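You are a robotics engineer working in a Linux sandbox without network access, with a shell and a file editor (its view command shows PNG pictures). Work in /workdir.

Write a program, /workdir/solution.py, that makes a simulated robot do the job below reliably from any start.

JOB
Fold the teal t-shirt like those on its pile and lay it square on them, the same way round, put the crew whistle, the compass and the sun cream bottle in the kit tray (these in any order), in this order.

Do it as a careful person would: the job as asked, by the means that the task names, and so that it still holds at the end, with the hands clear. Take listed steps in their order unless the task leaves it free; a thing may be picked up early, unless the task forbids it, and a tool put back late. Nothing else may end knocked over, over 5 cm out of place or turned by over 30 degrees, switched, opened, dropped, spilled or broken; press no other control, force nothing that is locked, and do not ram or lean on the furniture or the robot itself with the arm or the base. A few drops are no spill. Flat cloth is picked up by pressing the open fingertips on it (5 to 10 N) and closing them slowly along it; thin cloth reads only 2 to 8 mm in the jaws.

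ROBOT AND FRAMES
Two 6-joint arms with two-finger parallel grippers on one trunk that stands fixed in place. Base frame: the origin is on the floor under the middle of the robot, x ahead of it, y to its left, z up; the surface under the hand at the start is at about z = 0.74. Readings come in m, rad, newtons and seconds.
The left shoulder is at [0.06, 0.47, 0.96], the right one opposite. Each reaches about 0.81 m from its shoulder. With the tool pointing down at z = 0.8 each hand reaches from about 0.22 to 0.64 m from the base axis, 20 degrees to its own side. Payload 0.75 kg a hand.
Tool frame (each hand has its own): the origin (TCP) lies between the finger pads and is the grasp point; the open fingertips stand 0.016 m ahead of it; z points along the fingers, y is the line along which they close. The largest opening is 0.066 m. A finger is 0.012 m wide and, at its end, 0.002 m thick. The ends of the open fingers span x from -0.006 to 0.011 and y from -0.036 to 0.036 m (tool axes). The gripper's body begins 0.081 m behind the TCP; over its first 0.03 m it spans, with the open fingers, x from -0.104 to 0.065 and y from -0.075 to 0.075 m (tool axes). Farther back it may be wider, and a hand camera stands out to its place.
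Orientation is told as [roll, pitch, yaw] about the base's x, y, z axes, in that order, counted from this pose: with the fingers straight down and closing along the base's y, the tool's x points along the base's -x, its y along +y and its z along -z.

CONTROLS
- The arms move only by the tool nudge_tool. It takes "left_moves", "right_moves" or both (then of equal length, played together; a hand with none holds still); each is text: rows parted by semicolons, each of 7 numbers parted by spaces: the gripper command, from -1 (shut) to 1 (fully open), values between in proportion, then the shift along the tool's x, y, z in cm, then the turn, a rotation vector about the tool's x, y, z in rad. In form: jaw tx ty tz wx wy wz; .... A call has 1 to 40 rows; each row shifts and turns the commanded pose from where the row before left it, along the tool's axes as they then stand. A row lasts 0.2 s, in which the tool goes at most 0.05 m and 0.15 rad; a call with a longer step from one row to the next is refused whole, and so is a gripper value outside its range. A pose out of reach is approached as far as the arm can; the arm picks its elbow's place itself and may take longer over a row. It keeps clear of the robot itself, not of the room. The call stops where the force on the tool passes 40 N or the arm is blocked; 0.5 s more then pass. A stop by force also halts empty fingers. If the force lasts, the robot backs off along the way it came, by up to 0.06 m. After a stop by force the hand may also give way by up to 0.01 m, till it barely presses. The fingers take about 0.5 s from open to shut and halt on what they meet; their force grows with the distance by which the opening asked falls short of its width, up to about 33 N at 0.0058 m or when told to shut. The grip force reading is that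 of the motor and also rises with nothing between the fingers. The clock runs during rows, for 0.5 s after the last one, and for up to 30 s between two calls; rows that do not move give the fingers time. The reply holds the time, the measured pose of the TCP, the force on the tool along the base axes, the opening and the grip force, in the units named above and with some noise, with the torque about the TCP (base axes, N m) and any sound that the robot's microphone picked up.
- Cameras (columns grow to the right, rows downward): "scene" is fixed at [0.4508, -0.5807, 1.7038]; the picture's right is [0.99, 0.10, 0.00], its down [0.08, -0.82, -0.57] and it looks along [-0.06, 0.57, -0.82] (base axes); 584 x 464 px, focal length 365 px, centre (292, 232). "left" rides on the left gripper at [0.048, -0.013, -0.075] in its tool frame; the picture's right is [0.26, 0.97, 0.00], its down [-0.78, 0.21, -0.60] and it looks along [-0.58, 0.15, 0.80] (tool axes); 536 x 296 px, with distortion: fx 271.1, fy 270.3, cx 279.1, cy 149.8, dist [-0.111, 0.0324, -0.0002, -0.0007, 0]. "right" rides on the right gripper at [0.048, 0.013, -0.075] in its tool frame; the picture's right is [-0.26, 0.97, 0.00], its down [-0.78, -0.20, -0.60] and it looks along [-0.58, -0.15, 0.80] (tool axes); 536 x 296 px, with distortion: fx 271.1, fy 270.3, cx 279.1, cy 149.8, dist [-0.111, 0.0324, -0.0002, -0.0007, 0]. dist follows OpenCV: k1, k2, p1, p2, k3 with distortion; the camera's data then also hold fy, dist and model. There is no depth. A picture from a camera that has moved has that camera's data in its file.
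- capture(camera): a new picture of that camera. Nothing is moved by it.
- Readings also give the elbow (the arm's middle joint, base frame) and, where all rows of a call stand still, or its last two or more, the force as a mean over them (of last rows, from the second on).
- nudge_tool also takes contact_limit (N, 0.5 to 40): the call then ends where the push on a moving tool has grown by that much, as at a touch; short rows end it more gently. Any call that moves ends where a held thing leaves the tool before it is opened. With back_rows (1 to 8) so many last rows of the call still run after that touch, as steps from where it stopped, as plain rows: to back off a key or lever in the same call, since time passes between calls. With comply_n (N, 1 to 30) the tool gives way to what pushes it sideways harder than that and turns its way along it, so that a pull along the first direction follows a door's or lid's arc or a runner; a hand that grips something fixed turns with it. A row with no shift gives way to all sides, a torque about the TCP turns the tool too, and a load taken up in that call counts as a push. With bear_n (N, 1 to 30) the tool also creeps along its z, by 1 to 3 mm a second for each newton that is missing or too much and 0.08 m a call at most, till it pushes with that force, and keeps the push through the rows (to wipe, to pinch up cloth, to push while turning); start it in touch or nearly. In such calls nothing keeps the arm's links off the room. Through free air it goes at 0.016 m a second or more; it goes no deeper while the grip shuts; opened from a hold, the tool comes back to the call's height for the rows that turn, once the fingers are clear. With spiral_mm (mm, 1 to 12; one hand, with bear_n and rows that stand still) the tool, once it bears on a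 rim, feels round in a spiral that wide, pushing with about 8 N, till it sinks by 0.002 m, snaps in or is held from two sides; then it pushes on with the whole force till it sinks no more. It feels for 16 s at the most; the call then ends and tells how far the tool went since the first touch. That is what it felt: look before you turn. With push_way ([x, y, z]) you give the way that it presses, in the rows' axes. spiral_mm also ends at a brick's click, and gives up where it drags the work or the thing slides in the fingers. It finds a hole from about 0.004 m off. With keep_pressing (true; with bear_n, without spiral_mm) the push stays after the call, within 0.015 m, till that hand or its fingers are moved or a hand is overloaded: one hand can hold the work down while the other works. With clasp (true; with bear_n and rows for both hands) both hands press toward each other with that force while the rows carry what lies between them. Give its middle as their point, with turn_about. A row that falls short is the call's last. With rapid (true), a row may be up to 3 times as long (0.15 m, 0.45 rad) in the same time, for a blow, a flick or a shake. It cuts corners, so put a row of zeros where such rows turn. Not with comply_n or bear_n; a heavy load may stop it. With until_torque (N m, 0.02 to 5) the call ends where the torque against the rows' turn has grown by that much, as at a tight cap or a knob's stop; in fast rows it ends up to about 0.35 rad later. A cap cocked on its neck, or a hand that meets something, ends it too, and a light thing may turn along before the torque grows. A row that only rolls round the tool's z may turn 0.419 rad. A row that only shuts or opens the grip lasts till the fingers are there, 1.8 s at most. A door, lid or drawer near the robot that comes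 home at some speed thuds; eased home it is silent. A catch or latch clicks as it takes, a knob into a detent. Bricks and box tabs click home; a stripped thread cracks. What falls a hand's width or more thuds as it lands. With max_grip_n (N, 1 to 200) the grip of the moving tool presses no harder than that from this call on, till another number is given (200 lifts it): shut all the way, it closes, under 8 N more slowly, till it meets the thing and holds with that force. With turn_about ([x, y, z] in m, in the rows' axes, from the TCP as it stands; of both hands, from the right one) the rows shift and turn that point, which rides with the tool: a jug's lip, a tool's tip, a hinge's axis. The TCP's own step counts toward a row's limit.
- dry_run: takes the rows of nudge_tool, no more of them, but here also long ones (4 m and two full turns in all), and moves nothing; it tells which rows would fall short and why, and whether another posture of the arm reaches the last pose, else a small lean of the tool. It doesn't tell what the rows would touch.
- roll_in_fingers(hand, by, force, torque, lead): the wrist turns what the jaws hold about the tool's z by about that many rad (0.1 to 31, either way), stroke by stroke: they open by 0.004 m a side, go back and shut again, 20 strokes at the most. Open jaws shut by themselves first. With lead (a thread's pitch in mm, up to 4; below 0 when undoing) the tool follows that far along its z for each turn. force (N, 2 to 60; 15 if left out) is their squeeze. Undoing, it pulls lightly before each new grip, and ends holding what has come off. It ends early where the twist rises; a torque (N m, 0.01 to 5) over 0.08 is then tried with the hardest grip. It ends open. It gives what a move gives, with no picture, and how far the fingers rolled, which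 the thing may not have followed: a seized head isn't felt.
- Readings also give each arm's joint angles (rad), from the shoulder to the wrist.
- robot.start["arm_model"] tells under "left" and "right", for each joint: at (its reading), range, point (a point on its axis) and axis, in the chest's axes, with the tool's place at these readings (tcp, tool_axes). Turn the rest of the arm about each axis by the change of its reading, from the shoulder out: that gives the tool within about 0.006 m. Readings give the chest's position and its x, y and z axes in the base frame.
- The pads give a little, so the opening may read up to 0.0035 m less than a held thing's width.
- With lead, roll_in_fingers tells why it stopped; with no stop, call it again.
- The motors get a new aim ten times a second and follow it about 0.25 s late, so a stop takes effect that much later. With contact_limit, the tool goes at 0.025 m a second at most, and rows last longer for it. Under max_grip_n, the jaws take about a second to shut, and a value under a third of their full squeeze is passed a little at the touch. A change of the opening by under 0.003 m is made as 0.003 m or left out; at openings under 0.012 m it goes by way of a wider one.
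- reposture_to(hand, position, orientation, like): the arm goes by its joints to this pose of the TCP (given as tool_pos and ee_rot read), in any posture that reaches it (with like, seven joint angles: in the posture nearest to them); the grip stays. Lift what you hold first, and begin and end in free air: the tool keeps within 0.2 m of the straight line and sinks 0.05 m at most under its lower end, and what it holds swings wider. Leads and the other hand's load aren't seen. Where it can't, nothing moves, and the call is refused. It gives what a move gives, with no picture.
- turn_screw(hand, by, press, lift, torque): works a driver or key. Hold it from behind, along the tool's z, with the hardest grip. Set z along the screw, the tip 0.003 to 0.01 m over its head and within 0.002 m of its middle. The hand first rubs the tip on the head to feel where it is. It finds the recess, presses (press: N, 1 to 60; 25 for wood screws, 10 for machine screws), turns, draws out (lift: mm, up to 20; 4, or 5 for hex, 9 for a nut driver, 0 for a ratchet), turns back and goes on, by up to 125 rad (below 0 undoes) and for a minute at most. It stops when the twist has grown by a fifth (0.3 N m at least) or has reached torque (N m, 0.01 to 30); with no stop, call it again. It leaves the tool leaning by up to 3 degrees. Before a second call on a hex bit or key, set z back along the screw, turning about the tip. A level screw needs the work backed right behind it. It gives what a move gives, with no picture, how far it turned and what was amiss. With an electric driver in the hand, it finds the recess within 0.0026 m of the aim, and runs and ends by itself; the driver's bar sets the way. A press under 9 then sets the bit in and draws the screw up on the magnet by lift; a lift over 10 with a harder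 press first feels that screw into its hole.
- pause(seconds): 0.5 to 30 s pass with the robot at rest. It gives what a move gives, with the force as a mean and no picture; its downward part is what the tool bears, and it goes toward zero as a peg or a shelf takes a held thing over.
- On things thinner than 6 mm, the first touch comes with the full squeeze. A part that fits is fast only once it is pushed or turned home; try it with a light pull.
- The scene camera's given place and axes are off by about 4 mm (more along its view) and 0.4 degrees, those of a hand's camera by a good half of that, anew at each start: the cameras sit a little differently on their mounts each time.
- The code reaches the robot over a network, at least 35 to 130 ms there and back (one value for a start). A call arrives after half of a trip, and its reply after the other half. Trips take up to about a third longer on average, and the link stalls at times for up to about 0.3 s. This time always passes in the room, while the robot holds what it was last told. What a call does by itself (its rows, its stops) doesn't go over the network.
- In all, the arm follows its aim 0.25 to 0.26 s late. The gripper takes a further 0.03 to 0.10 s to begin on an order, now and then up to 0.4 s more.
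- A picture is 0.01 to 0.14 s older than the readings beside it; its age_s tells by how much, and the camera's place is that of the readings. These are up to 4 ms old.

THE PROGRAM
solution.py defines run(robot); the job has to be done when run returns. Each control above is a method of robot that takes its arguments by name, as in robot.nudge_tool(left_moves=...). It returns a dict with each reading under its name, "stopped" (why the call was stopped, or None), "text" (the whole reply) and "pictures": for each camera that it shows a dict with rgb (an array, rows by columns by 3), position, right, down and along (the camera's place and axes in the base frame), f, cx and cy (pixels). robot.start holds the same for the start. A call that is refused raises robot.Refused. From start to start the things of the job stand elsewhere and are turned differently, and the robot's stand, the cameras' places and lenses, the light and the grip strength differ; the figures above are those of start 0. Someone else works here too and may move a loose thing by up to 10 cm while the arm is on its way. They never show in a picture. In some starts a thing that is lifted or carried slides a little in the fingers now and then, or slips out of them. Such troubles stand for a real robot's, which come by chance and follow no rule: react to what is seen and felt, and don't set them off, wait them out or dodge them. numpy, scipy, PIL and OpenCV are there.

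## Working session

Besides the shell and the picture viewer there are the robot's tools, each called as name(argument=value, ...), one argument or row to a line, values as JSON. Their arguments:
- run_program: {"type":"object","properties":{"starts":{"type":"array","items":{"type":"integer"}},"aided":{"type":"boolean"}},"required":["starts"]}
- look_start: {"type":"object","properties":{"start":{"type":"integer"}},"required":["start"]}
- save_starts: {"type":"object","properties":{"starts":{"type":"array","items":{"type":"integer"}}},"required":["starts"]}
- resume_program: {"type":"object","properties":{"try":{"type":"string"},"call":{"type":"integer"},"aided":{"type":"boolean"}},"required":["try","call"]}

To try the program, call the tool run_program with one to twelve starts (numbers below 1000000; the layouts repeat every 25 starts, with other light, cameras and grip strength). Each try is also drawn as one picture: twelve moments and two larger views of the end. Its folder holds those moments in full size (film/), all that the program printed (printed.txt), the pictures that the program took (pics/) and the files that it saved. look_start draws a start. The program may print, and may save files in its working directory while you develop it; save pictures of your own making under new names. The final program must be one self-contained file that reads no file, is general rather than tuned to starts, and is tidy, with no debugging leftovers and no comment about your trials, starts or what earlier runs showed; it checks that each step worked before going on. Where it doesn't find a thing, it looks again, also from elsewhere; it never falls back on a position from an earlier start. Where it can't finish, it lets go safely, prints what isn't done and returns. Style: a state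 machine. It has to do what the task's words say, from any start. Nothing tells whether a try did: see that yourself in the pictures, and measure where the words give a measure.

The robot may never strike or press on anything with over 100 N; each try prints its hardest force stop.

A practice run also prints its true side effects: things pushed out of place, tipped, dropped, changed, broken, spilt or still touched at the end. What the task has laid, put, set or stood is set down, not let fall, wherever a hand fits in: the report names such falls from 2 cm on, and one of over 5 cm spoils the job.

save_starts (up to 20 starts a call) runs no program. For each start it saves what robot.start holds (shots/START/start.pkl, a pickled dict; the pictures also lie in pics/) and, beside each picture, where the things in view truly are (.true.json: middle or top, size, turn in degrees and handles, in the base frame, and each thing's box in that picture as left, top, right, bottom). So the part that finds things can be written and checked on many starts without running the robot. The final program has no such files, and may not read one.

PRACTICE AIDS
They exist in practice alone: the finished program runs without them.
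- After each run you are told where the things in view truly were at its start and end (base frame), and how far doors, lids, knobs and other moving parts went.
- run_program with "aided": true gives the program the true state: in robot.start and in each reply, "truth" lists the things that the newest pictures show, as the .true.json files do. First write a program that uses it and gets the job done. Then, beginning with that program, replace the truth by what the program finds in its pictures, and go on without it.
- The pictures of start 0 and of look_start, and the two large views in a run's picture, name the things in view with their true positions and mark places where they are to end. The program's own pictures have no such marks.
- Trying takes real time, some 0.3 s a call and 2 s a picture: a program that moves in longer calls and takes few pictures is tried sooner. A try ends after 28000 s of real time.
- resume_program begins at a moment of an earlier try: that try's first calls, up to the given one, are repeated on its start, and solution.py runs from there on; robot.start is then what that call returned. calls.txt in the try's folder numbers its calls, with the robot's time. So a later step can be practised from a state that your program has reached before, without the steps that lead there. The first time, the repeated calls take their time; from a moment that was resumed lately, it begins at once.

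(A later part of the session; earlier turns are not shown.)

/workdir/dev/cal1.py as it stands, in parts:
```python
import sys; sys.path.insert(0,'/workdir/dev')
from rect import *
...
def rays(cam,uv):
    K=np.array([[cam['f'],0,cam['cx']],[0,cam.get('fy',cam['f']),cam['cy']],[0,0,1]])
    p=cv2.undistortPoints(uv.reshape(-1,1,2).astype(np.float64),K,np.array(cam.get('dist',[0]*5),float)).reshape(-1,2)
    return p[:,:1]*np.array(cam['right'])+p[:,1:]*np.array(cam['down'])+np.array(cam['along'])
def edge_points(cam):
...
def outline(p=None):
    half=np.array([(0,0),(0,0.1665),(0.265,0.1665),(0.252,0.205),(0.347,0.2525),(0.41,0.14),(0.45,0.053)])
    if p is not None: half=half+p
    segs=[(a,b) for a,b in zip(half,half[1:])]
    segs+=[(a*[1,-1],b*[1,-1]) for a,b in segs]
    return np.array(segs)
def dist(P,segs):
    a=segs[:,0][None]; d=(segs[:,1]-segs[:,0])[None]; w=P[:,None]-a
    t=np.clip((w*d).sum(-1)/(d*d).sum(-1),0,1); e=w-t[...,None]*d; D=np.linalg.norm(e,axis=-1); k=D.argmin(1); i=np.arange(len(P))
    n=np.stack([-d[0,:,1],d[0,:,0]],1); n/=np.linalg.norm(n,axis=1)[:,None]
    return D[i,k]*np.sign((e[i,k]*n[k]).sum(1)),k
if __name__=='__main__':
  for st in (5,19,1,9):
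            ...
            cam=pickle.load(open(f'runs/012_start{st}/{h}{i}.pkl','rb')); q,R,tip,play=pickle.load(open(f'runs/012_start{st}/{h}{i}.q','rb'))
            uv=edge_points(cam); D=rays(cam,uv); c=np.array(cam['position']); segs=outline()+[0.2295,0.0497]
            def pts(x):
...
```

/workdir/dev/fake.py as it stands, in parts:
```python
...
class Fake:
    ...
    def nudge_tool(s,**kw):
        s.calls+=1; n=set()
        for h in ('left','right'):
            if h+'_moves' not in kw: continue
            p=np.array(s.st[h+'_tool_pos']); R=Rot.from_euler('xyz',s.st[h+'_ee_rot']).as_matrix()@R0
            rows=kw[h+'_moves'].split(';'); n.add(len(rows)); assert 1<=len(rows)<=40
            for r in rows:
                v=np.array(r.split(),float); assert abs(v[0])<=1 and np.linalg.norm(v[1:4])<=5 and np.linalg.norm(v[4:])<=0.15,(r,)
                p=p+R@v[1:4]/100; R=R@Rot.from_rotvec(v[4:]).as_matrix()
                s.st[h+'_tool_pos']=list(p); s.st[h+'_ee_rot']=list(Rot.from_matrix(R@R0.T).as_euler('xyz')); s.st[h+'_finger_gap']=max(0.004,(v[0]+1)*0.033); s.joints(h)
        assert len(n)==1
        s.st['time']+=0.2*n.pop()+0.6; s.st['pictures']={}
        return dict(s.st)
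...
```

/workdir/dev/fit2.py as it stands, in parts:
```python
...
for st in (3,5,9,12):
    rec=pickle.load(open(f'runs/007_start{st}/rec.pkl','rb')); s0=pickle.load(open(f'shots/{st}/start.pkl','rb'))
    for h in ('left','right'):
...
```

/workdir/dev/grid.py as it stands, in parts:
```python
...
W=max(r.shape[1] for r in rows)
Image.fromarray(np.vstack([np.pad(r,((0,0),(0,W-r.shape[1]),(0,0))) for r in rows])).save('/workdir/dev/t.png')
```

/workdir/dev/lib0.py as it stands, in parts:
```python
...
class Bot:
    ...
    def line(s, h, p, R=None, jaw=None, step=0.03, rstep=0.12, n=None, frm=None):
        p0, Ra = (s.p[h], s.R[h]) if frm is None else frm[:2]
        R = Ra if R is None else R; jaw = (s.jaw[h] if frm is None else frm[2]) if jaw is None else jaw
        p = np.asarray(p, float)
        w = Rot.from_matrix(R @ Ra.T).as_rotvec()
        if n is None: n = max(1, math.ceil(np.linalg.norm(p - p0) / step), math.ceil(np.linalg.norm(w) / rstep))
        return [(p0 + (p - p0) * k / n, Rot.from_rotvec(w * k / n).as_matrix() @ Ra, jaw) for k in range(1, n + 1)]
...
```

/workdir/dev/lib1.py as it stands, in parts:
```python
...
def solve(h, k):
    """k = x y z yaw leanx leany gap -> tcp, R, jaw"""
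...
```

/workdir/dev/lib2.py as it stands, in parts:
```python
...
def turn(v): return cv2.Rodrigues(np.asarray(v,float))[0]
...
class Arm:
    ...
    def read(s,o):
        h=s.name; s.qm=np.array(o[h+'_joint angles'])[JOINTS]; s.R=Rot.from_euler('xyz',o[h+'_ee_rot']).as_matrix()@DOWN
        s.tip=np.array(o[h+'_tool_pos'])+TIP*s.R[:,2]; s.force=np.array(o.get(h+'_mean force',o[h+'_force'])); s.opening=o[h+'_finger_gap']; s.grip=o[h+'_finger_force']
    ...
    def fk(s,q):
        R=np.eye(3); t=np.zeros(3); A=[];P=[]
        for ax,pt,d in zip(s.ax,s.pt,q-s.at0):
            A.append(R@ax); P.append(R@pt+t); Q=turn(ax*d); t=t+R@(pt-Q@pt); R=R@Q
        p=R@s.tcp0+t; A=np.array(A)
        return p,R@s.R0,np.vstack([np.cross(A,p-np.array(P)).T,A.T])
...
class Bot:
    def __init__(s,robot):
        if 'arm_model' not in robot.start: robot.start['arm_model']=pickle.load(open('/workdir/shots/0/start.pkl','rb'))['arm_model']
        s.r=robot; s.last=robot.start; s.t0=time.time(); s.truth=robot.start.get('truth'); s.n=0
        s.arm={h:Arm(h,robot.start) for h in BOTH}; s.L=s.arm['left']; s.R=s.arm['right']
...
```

```bash
cd /workdir; cat > dev/cal2.py <<'EOF'
import sys; sys.path.insert(0,'/workdir/dev')
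from cal1 import *
import os; os.makedirs('/tmp/w',exist_ok=True); os.chdir('/tmp/w'); exec(open('/workdir/dev/lib2.py').read()); os.chdir('/workdir')
np.set_printoptions(precision=1,suppress=True,linewidth=200)
data={}
for st in (5,19,1,9):
    S=pickle.load(open(f'shots/{st}/start.pkl','rb'))
    for h in BOTH:
        A=Arm(h,S); V=[]
        for i in range(12):
            cam=pickle.load(open(f'runs/012_start{st}/{h[0]}{i}.pkl','rb')); q,R,tip,play=pickle.load(open(f'runs/012_start{st}/{h[0]}{i}.q','rb'))
            D=rays(cam,edge_points(cam)); c=np.array(cam['position']); P=(c+D*((0.743-c[2])/D[:,2])[:,None])[:,:2]
            keep=(np.abs(dist(P,outline()+[0.2295,0.0497])[0])<0.04)&(P[:,1]>-0.215)&(np.linalg.norm(P-c[:2],axis=1)<0.35)&((P[:,1]>-0.16)|(P[:,0]>0.47))&(np.abs(P[:,1]-0.05)+np.maximum(0,0.55-P[:,0])>0.07)
            D=D[keep][::3]; p,B,J=A.fk(q); V.append(dict(D=D,c=c,p=p,R=R,J=J,play=play,q=q,tip=tip))
        data[st,h]=V
def pts(v,x,y=np.zeros(6)):
    t=v['J']@x[:6]+y; Q=turn(t[3:]); cc=v['p']+t[:3]+Q@(v['c']+v['R']@x[9:12]-v['p']); d=v['D']@(Q@turn(v['R']@x[6:9])).T
    return (cc+d*((0.743-cc[2])/d[:,2])[:,None])[:,:2]
PR=np.r_[[1/0.01]*3,[1/0.05]*3,[1/0.005]*3,[1/0.0025]*3]*0.003
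def res(V,x,tp): return np.concatenate([dist(pts(v,x),outline(tp)+[0.2295,0.0497])[0] for v in V]+[x*PR])
if __name__=='__main__':
    tp=np.zeros((7,2)); X={k:np.zeros(12) for k in data}
    for it,sc in enumerate((0.01,0.004,0.002,0.002)):
        for k,V in data.items(): X[k]=least_squares(lambda x:res(V,x,tp),X[k],loss='cauchy',f_scale=sc,max_nfev=15).x
        P=np.vstack([pts(v,X[k]) for k,V in data.items() for v in V])
        def f(t):
            return np.r_[dist(P,outline(np.r_[0,0,0,0,t].reshape(7,2))+[0.2295,0.0497])[0],t*0.05]
        tp=np.r_[0,0,0,0,least_squares(f,tp.ravel()[4:],loss='cauchy',f_scale=sc,max_nfev=10).x].reshape(7,2)
    print(np.round(outline(tp)[:6,1]*1000,1))
    for k,V in data.items():
        x=X[k]; print(k,'dq',np.degrees(x[:6]),'mount',np.degrees(x[6:9]),x[9:]*1000,'res',np.array([1000*np.median(np.abs(res([v],x,tp)[:-12])) for v in V]))
    pickle.dump((X,tp),open('/tmp/cal2.pkl','wb'))
    im=np.zeros((520,640,3),np.uint8)
    for x,y in P: im[int(np.clip((0.72-x)*1000,0,519)),int(np.clip((0.37-y)*1000,0,639))]=255
    for a,b in outline(tp)+[0.2295,0.0497]: cv2.line(im,(int((0.37-a[1])*1000),int((0.72-a[0])*1000)),(int((0.37-b[1])*1000),int((0.72-b[0])*1000)),(255,0,0),1)
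    Image.fromarray(im).save('dev/t.png')
EOF
time python dev/cal2.py
```

```text
[[  0.  166.5]
 [265.  166.5]
 [252.  205. ]
 [347.  252.5]
 [410.  140. ]
 [450.   53. ]]
(5, 'left') dq [-0.1  0.5  0.4 -0.  -0.3 -2.5] mount [ 0.3 -0.   0.1] [-1.9  3.8 -5.8] res [1.7 1.5 2.6 1.5 0.9 0.9 1.7 3.4 1.4 0.5 0.4 1.8]
(5, 'right') dq [ 2.3  0.6 -0.9 -5.  -0.9 -1.5] mount [-0.1  0.  -0. ] [-2.  -0.5 -1.2] res [1.7 1.4 0.7 0.5 0.5 0.6 0.6 1.4 1.2 1.2 0.4 0.6]
(19, 'left') dq [ 0.7  0.3  0.2 -0.5 -1.5  1.4] mount [-0.3  0.2  0. ] [-2.8  0.1 -1.1] res [2.1 2.  0.7 0.6 0.5 0.2 0.6 2.9 0.8 1.  0.6 1.5]
(19, 'right') dq [-0.   0.1  0.1  0.1 -0.   0.1] mount [ 0.1 -0.   0. ] [ 1.9  2.  -0.4] res [4.8 3.1 3.  2.6 4.2 2.6 2.2 3.3 4.1 9.7 9.2 5.8]
(1, 'left') dq [0. 0. 0. 0. 0. 0.] mount [0. 0. 0.] [0. 0. 0.] res [10.1  9.7 16.2 11.1 15.6 11.6 24.9  5.4  4.  10.4 21.  18.6]
(1, 'right') dq [0.2 0.  0.3 0.2 0.5 0.3] mount [0.3 0.  0. ] [7.2 5.  4. ] res [ 5.5  3.1  4.3  7.9  6.4 12.9  5.1  5.2  8.3  8.5 25.6  3. ]
(9, 'left') dq [ 1.   1.6 -1.1 -3.2  1.1 -0.7] mount [0.6 0.1 0. ] [-6.1  4.7 -3.8] res [1.5 1.1 1.7 0.9 0.6 0.4 1.3 3.2 1.4 0.8 0.8 0.6]
(9, 'right') dq [-0.3  0.6 -0.   0.9 -0.4 -2. ] mount [-0.4 -0.  -0. ] [-1.4 -3.1 -5.1] res [1.6 1.2 1.3 0.6 0.3 0.5 1.7 3.3 1.5 0.2 0.5 1.4]
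real	0m4.507s
user	0m8.276s
sys	0m0.196s
```

View /workdir/dev/t.png

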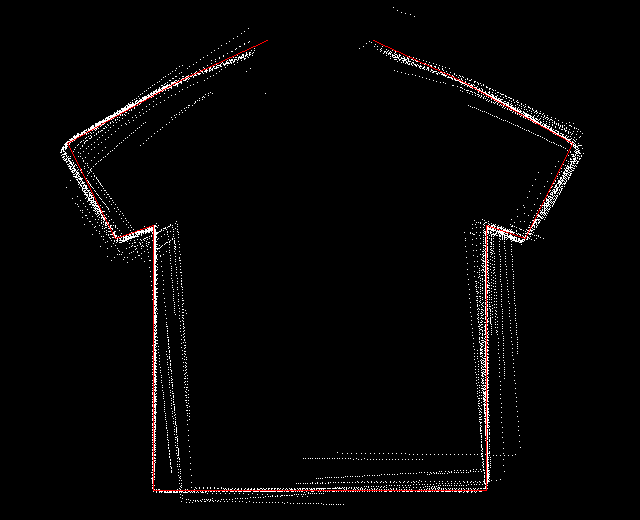

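```bash
cd /workdir; cat > dev/cal3.py <<'EOF'
import sys; sys.path.insert(0,'/workdir/dev')
from cal2 import *
O=np.array([0.2295,0.0497])
def match(P,segs):
    d,k=dist(P,segs); t=segs[k,1]-segs[k,0]; n=np.stack([-t[:,1],t[:,0]],1); n/=np.linalg.norm(n,axis=1)[:,None]
    return np.abs(d),k,n
def icp(f,x,prior,segs,scales):
    for sc in scales:
        P=f(x); d,k,n=match(P,segs); r=((P-segs[k,0])*n).sum(1); w=1/(1+(d/sc)**2)
        J=np.stack([((f(x+1e-5*e)-P)*n).sum(1)/1e-5 for e in np.eye(len(x))],1)
        H=J.T@(J*w[:,None])+np.diag(prior**2); x=x-np.linalg.solve(H,J.T@(w*r)+prior**2*x)
    return x
SC=[0.02]*3+[0.01]*3+[0.004]*3+[0.002]*4
if __name__=='__main__':
    tp=np.zeros((7,2)); X={k:np.zeros(12) for k in data}
    for it in range(8):
        for k,V in data.items(): X[k]=icp(lambda x:np.vstack([pts(v,x) for v in V]),X[k],PR,outline(tp)+O,SC if it==0 else SC[-3:])
        P=np.vstack([pts(v,X[k]) for k,V in data.items() for v in V])
        for _ in range(3):
            segs=outline(tp)+O; d,k,n0=match(P,segs); w=1/(1+(d/0.003)**2)
            def f(t):
                s=outline(t.reshape(7,2))+O; u=s[k,1]-s[k,0]; n=np.stack([-u[:,1],u[:,0]],1); n/=np.linalg.norm(n,axis=1)[:,None]
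                return ((P-s[k,0])*n).sum(1)
            t=tp.ravel(); r=f(t); J=np.stack([(f(t+1e-5*e)-r)/1e-5 for e in np.eye(14)],1); pr=np.r_[[1e3]*4,[0.3]*10]
            tp=(t-np.linalg.solve(J.T@(J*w[:,None])+np.diag(pr**2),J.T@(w*r)+pr**2*t)).reshape(7,2)
    print(np.round(outline(tp)[:6,1]*1000,1).tolist())
    for k,V in data.items():
        x=X[k]; print(k,'dq',np.degrees(x[:6]),'mount',np.degrees(x[6:9]),x[9:]*1000,'res',np.array([1000*np.median(np.abs(res([v],x,tp)[:-12])) for v in V]))
        for i in (3,5,8):
            v=V[i]; t=v['J']@x[:6]; print('      ',i,'rot',np.degrees(t[3:]),'dp',1000*t[:3])
    pickle.dump((X,tp),open('/tmp/cal2.pkl','wb'))
    im=np.zeros((520,640,3),np.uint8)
    for x,y in P: im[int(np.clip((0.72-x)*1000,0,519)),int(np.clip((0.37-y)*1000,0,639))]=255
    for a,b in outline(tp)+O: cv2.line(im,(int((0.37-a[1])*1000),int((0.72-a[0])*1000)),(int((0.37-b[1])*1000),int((0.72-b[0])*1000)),(255,0,0),1)
    Image.fromarray(im).save('dev/t.png')
EOF
time python dev/cal3.py
```

```text
[[-0.0, 166.5], [263.1, 166.2], [247.6, 203.4], [342.4, 262.6], [400.5, 163.2], [445.8, 51.3]]
(5, 'left') dq [-0.4  0.4  0.1  0.3  0.3 -2.4] mount [ 0.2  0.1 -0. ] [-0.9  2.7 -5. ] res [0.8 0.2 1.4 0.9 0.9 1.1 0.6 0.9 0.6 0.9 0.3 0.2]
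       3 rot [ 0.4  0.6 -1.8] dp [-0.3  3.2 -2.6]
       5 rot [ 0.4  0.1 -1.8] dp [ 0.5  2.7 -3.2]
       8 rot [-0.   0.8 -1.9] dp [-1.2  3.4 -3.8]
(5, 'right') dq [ 2.2  0.4 -0.9 -4.8 -0.7 -1.6] mount [-0.  -0.1 -0. ] [-1.3 -0.4  1.2] res [0.6 0.8 1.2 0.6 0.4 0.7 0.6 0.4 0.6 0.4 0.2 0.7]
       3 rot [-0.8 -3.9  6.8] dp [0.8 8.1 0.8]
       5 rot [-1.3 -4.8  5.7] dp [-2.9  7.4  0.2]
       8 rot [-3.3 -3.6  4.9] dp [1.8 7.9 0.8]
(19, 'left') dq [ 0.4  0.1 -0.1 -0.2 -0.9  1.4] mount [-0.3  0.3  0. ] [-2.2  0.3  0.7] res [0.6 0.5 0.7 0.6 0.1 0.5 0.3 0.9 1.  0.4 0.3 0.5]
       3 rot [-0.6 -0.7  0.9] dp [ 0.9 -3.8 -0.3]
       5 rot [-0.4 -0.4  1. ] dp [ 0.7 -3.5  0.2]
       8 rot [-0.1 -0.9  1. ] dp [ 2.  -3.8 -0.5]
(19, 'right') dq [-0.6  0.2 -0.   2.  -0.1  1.2] mount [-0.4  0.2  0. ] [-3.8 -1.1 -0.6] res [0.8 0.3 0.3 0.5 0.1 0.4 0.2 0.4 0.4 0.4 1.  0.4]
       3 rot [ 0.7  1.4 -3.1] dp [-0.8  0.4 -1.1]
       5 rot [ 0.9  1.9 -2.6] dp [ 0.4  0.7 -0.4]
       8 rot [ 1.6  1.1 -2.2] dp [-0.5  0.6 -1.5]
(1, 'left') dq [ 1.1  1.1 -0.5 -4.8  1.9 -1.5] mount [0.4 0.6 0. ] [-4.8  3.1 -4.6] res [1.5 0.9 3.1 1.  0.5 4.4 2.3 2.6 0.5 0.8 0.6 1.4]
       3 rot [ 4.  -0.9 -6.2] dp [-0.5  7.8 -4.9]
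       5 rot [ 4.3 -1.7 -5.7] dp [-3.1  7.2 -9. ]
       8 rot [ 5.1  0.6 -4.5] dp [-4.3  7.6 -7.6]
(1, 'right') dq [-1.6 -0.7  0.2  5.1  0.9  0.6] mount [-0.2  0.3  0. ] [ 0.5 -1.4 -2.5] res [0.2 0.4 0.1 0.3 0.2 0.2 1.2 0.1 0.3 0.9 0.2 1.1]
       3 rot [ 1.7  3.6 -5.4] dp [-3.  -1.5  4.6]
       5 rot [ 2.1  4.3 -4.3] dp [-0.7 -1.3  7. ]
       8 rot [ 3.9  3.  -3.4] dp [-2.7 -0.2  6.4]
(9, 'left') dq [ 0.9  0.9 -0.6 -3.1  0.9 -0.5] mount [0.1 0.3 0. ] [-5.6  1.9 -2.2] res [1.1 0.4 1.  0.5 0.7 0.6 1.  0.7 0.7 0.4 0.7 0.5]
       3 rot [ 2.3 -0.8 -3.6] dp [ 0.7  2.1 -3.4]
       5 rot [ 2.5 -1.2 -3.3] dp [-1.1  1.8 -5.5]
       8 rot [ 3.1 -0.  -2.6] dp [-1.3  2.3 -5.4]
(9, 'right') dq [-0.5  0.3  0.1  1.1 -0.2 -1.8] mount [-0.   0.3 -0. ] [-1.4 -1.2 -4.2] res [1.  0.4 0.6 0.5 0.4 0.9 0.5 0.9 0.3 0.4 0.5 0.4]
       3 rot [0.3 0.8 0.7] dp [ 0.3 -0.5 -2.2]
       5 rot [0.4 0.4 0.8] dp [ 1.3 -0.2 -2. ]
       8 rot [0.8 0.7 1.1] dp [ 0.3 -0.8 -2.9]
real	0m2.340s
user	0m2.328s
sys	0m0.192s
```

```bash
cd /workdir; cat > dev/cal4.py <<'EOF'
import sys; sys.path.insert(0,'/workdir/dev')
from cal3 import *
import itertools
X,tp=pickle.load(open('/tmp/cal2.pkl','rb')); segs=outline(tp)+O
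print('fk vs read', np.array([np.abs([v['p']+0.016*v['R'][:,2]-v['tip'] for v in V]).max(0) for V in data.values()]).max(0)*1000)
for sub in [(1,),(1,6),(1,9),(6,9),(1,6,9),(1,4,9),(1,5,9),(1,4,8),(1,2,4,8),(1,4,6,9),(1,3,5,9),(1,5,8,9),(0,3,5,8),(1,5,9,10)]:
    E=[]
    for k,V in data.items():
        x=icp(lambda x:np.vstack([pts(V[i],x) for i in sub]),np.zeros(12),PR,segs,SC)
        E+=[V[i]['J']@(x-X[k])[:6] for i in (3,5,8,11)]
    E=np.array(E); print(sub,'pos rms',1000*E[:,:3].std(0),'max',1000*np.abs(E[:,:3]).max(0),'tilt rms',np.degrees(E[:,3:].std(0)),'max',np.degrees(np.abs(E[:,3:]).max(0)))
S=pickle.load(open('shots/0/start.pkl','rb')); print(S['pictures']['right'].keys(), S['pictures']['scene'].keys()); print(S.keys())
import json; print(open('shots/0/pics/'+[f for f in os.listdir('shots/0/pics') if 'scene' in f and 'true' in f][0]).read()[:3000].replace('\n','').replace('  ',''))
EOF
time python dev/cal4.py; cat dev/fake.py
```

```text
fk vs read [0.9 0.9 1.2]
(1,) pos rms [1.6 2.9 4.7] max [4.8 6.9 9.2] tilt rms [0.6 0.6 0.4] max [1.9 1.4 1.1]
(1, 6) pos rms [1.1 1.7 1.9] max [2.4 3.2 5. ] tilt rms [0.3 0.1 0.3] max [0.6 0.4 1. ]
(1, 9) pos rms [1.4 1.9 2.6] max [3.6 4.4 5.9] tilt rms [0.5 0.3 0.3] max [1.4 0.7 0.9]
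(6, 9) pos rms [2.2 2.9 2.5] max [6.9 7.2 5.9] tilt rms [0.6 0.3 0.5] max [1.7 0.7 1.2]
(1, 6, 9) pos rms [1.2 1.5 2. ] max [3.  3.6 4.7] tilt rms [0.3 0.2 0.4] max [0.8 0.4 1. ]
(1, 4, 9) pos rms [1.2 1.3 1.8] max [2.4 3.2 4.2] tilt rms [0.3 0.3 0.2] max [0.9 0.6 0.6]
(1, 5, 9) pos rms [2.4 2.3 2.3] max [8.6 9.  5.1] tilt rms [0.7 0.4 0.3] max [2.6 1.4 1.3]
(1, 4, 8) pos rms [0.7 1.2 2.5] max [1.9 2.3 6.5] tilt rms [0.3 0.2 0.1] max [0.7 0.5 0.4]
(1, 2, 4, 8) pos rms [1.1 1.1 2.1] max [2.4 2.7 5.8] tilt rms [0.2 0.4 0.1] max [0.8 0.7 0.6]
(1, 4, 6, 9) pos rms [1. 1. 2.] max [2.8 2.1 5. ] tilt rms [0.2 0.1 0.1] max [0.4 0.4 0.3]
(1, 3, 5, 9) pos rms [2.2 2.3 2.2] max [8.3 9.1 4.7] tilt rms [0.7 0.3 0.2] max [2.7 1.3 0.8]
(1, 5, 8, 9) pos rms [0.7 1.  1.3] max [2.8 2.2 2.8] tilt rms [0.3 0.1 0.4] max [0.6 0.4 1.2]
(0, 3, 5, 8) pos rms [1.  2.3 1.6] max [3.3 6.8 5.7] tilt rms [0.3 0.2 0.1] max [0.8 0.4 0.5]
(1, 5, 9, 10) pos rms [1.2 0.9 1.5] max [3.7 3.3 4.5] tilt rms [0.3 0.1 0.3] max [1.1 0.3 1.1]
dict_keys(['position', 'right', 'down', 'along', 'f', 'cx', 'cy', 'fy', 'dist', 'model', 'age_s', 'rgb']) dict_keys(['position', 'right', 'down', 'along', 'f', 'cx', 'cy', 'age_s', 'rgb'])
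dict_keys(['stopped', 'text', 'time', 'left_tool_pos', 'left_ee_rot', 'left_force', 'left_moment', 'left_finger_gap', 'left_finger_force', 'left_joint angles', 'left_elbow', 'right_tool_pos', 'right_ee_rot', 'right_force', 'right_moment', 'right_finger_gap', 'right_finger_force', 'right_joint angles', 'right_elbow', 'chest position', 'chest axes', 'pictures', 'arm_model'])
{"time_s": 0.0, "things": [{"name": "teal t-shirt", "centre": [0.461, 0.05, 0.742], "corners": [[0.229, -0.117, 0.742], [0.576, -0.203, 0.743], [0.576, 0.302, 0.743], [0.23, 0.216, 0.742]], "top_z": 0.748, "own_corners": [[0.229, -0.117, 0.742], [0.23, 0.216, 0.742], [0.576, 0.302, 0.743], [0.576, -0.203, 0.743]], "lies_open": 1.0, "neck": [0.664, 0.05, 0.742], "box": [233, 185, 387, 328]}, {"name": "crew whistle", "centre": [0.371, 0.589, 0.75], "size": [0.056, 0.023, 0.02], "yaw": -113.0, "tilt": 0, "foot_top_z": [0.74, 0.76], "box": [299, 123, 306, 135]}, {"name": "kit tray", "top": [0.376, 0.354, 0.744], "size": [0.14, 0.16], "yaw": -97.0}, {"name": "compass", "centre": [0.272, 0.612, 0.749], "size": [0.048, 0.048, 0.019], "yaw": 41.0, "tilt": 0, "foot_top_z": [0.74, 0.759], "box": [272, 118, 284, 129]}, {"name": "sun cream bottle", "centre": [0.575, -0.424, 0.783], "size": [0.042, 0.028, 0.086], "yaw": 8.0, "tilt": 0, "foot_top_z": [0.74, 0.826], "box": [343, 403, 365, 422]}, {"name": "kit tray", "centre": [0.376, 0.354, 0.757], "size": [0.15, 0.17, 0.035], "yaw": -97.0, "tilt": 0, "foot_top_z": [0.74, 0.775], "box": [269, 149, 325, 192]}, {"name": "folded teal t-shirt", "centre": [0.389, -0.347, 0.771], "size": [0.189, 0.229, 0.021], "yaw": -77.0, "tilt": 0, "foot_top_z": [0.761, 0.782], "box": [232, 330, 325, 415]}, {"name": "folded teal t-shirt", "centre": [0.387, -0.338, 0.75], "size": [0.189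, 0.229, 0.021], "yaw": -79.0, "tilt": 0, "foot_top_z": [0.738, 0.762], "box": [230, 338, 315, 412]}]}
"""kinematic stand-in: checks row limits and counts time"""
import pickle, sys, os, json, numpy as np, importlib.util
from scipy.spatial.transform import Rotation as Rot
R0=np.diag([-1.,1,-1])
class Fake:
    class Refused(Exception): pass
    def __init__(s,n):
        s.start=pickle.load(open(f'/workdir/shots/{n}/start.pkl','rb')); s.start['truth']=json.load(open(f'/workdir/shots/{n}/pics/000_scene.true.json'))['things']
        s.st=dict(s.start); s.calls=0
    def nudge_tool(s,**kw):
        s.calls+=1; n=set()
        for h in ('left','right'):
            if h+'_moves' not in kw: continue
            p=np.array(s.st[h+'_tool_pos']); R=Rot.from_euler('xyz',s.st[h+'_ee_rot']).as_matrix()@R0
            rows=kw[h+'_moves'].split(';'); n.add(len(rows)); assert 1<=len(rows)<=40
            for r in rows:
                v=np.array(r.split(),float); assert abs(v[0])<=1 and np.linalg.norm(v[1:4])<=5 and np.linalg.norm(v[4:])<=0.15,(r,)
                p=p+R@v[1:4]/100; R=R@Rot.from_rotvec(v[4:]).as_matrix()
                s.st[h+'_tool_pos']=list(p); s.st[h+'_ee_rot']=list(Rot.from_matrix(R@R0.T).as_euler('xyz')); s.st[h+'_finger_gap']=max(0.004,(v[0]+1)*0.033); s.joints(h)
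        assert len(n)==1
        s.st['time']+=0.2*n.pop()+0.6; s.st['pictures']={}
        return dict(s.st)
    def reposture_to(s,hand,position,orientation,like=None):
        s.st[hand+'_tool_pos']=list(position); s.st[hand+'_ee_rot']=list(orientation); s.joints(hand); return dict(s.st)
    def joints(s,h):
        from kin import Kin
        k=Kin(s.start['arm_model'][h],np.array(s.start['chest position'])); q=np.array(s.st[h+'_joint angles'])
        q[k.k]=k.ik(np.array(s.st[h+'_tool_pos']),Rot.from_euler('xyz',s.st[h+'_ee_rot']).as_matrix()@R0,q[k.k]); s.st[h+'_joint angles']=list(q)
        if abs(q[6])>3.03 or abs(q[4])>3.03 or q[5]>2.19 or q[1]>1.215 or q[3]<0.04: print('JOINT LIMIT',h,np.round(q,2),'call',s.calls)
    def capture(s,camera):
        s.calls+=1
        return dict(s.st,pictures={camera:s.start['pictures'][camera]})
if __name__=='__main__':
    n=int(sys.argv[1]); d=f'/tmp/fake_start{n}'; os.makedirs(d,exist_ok=True); os.chdir(d)
    sp=importlib.util.spec_from_file_location('sol','/workdir/solution.py'); m=importlib.util.module_from_spec(sp); sp.loader.exec_module(m)
    f=Fake(n); m.run(f); print('time',f.st['time'],'calls',f.calls)
real	0m2.759s
user	0m2.695s
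sys	0m0.181s
```

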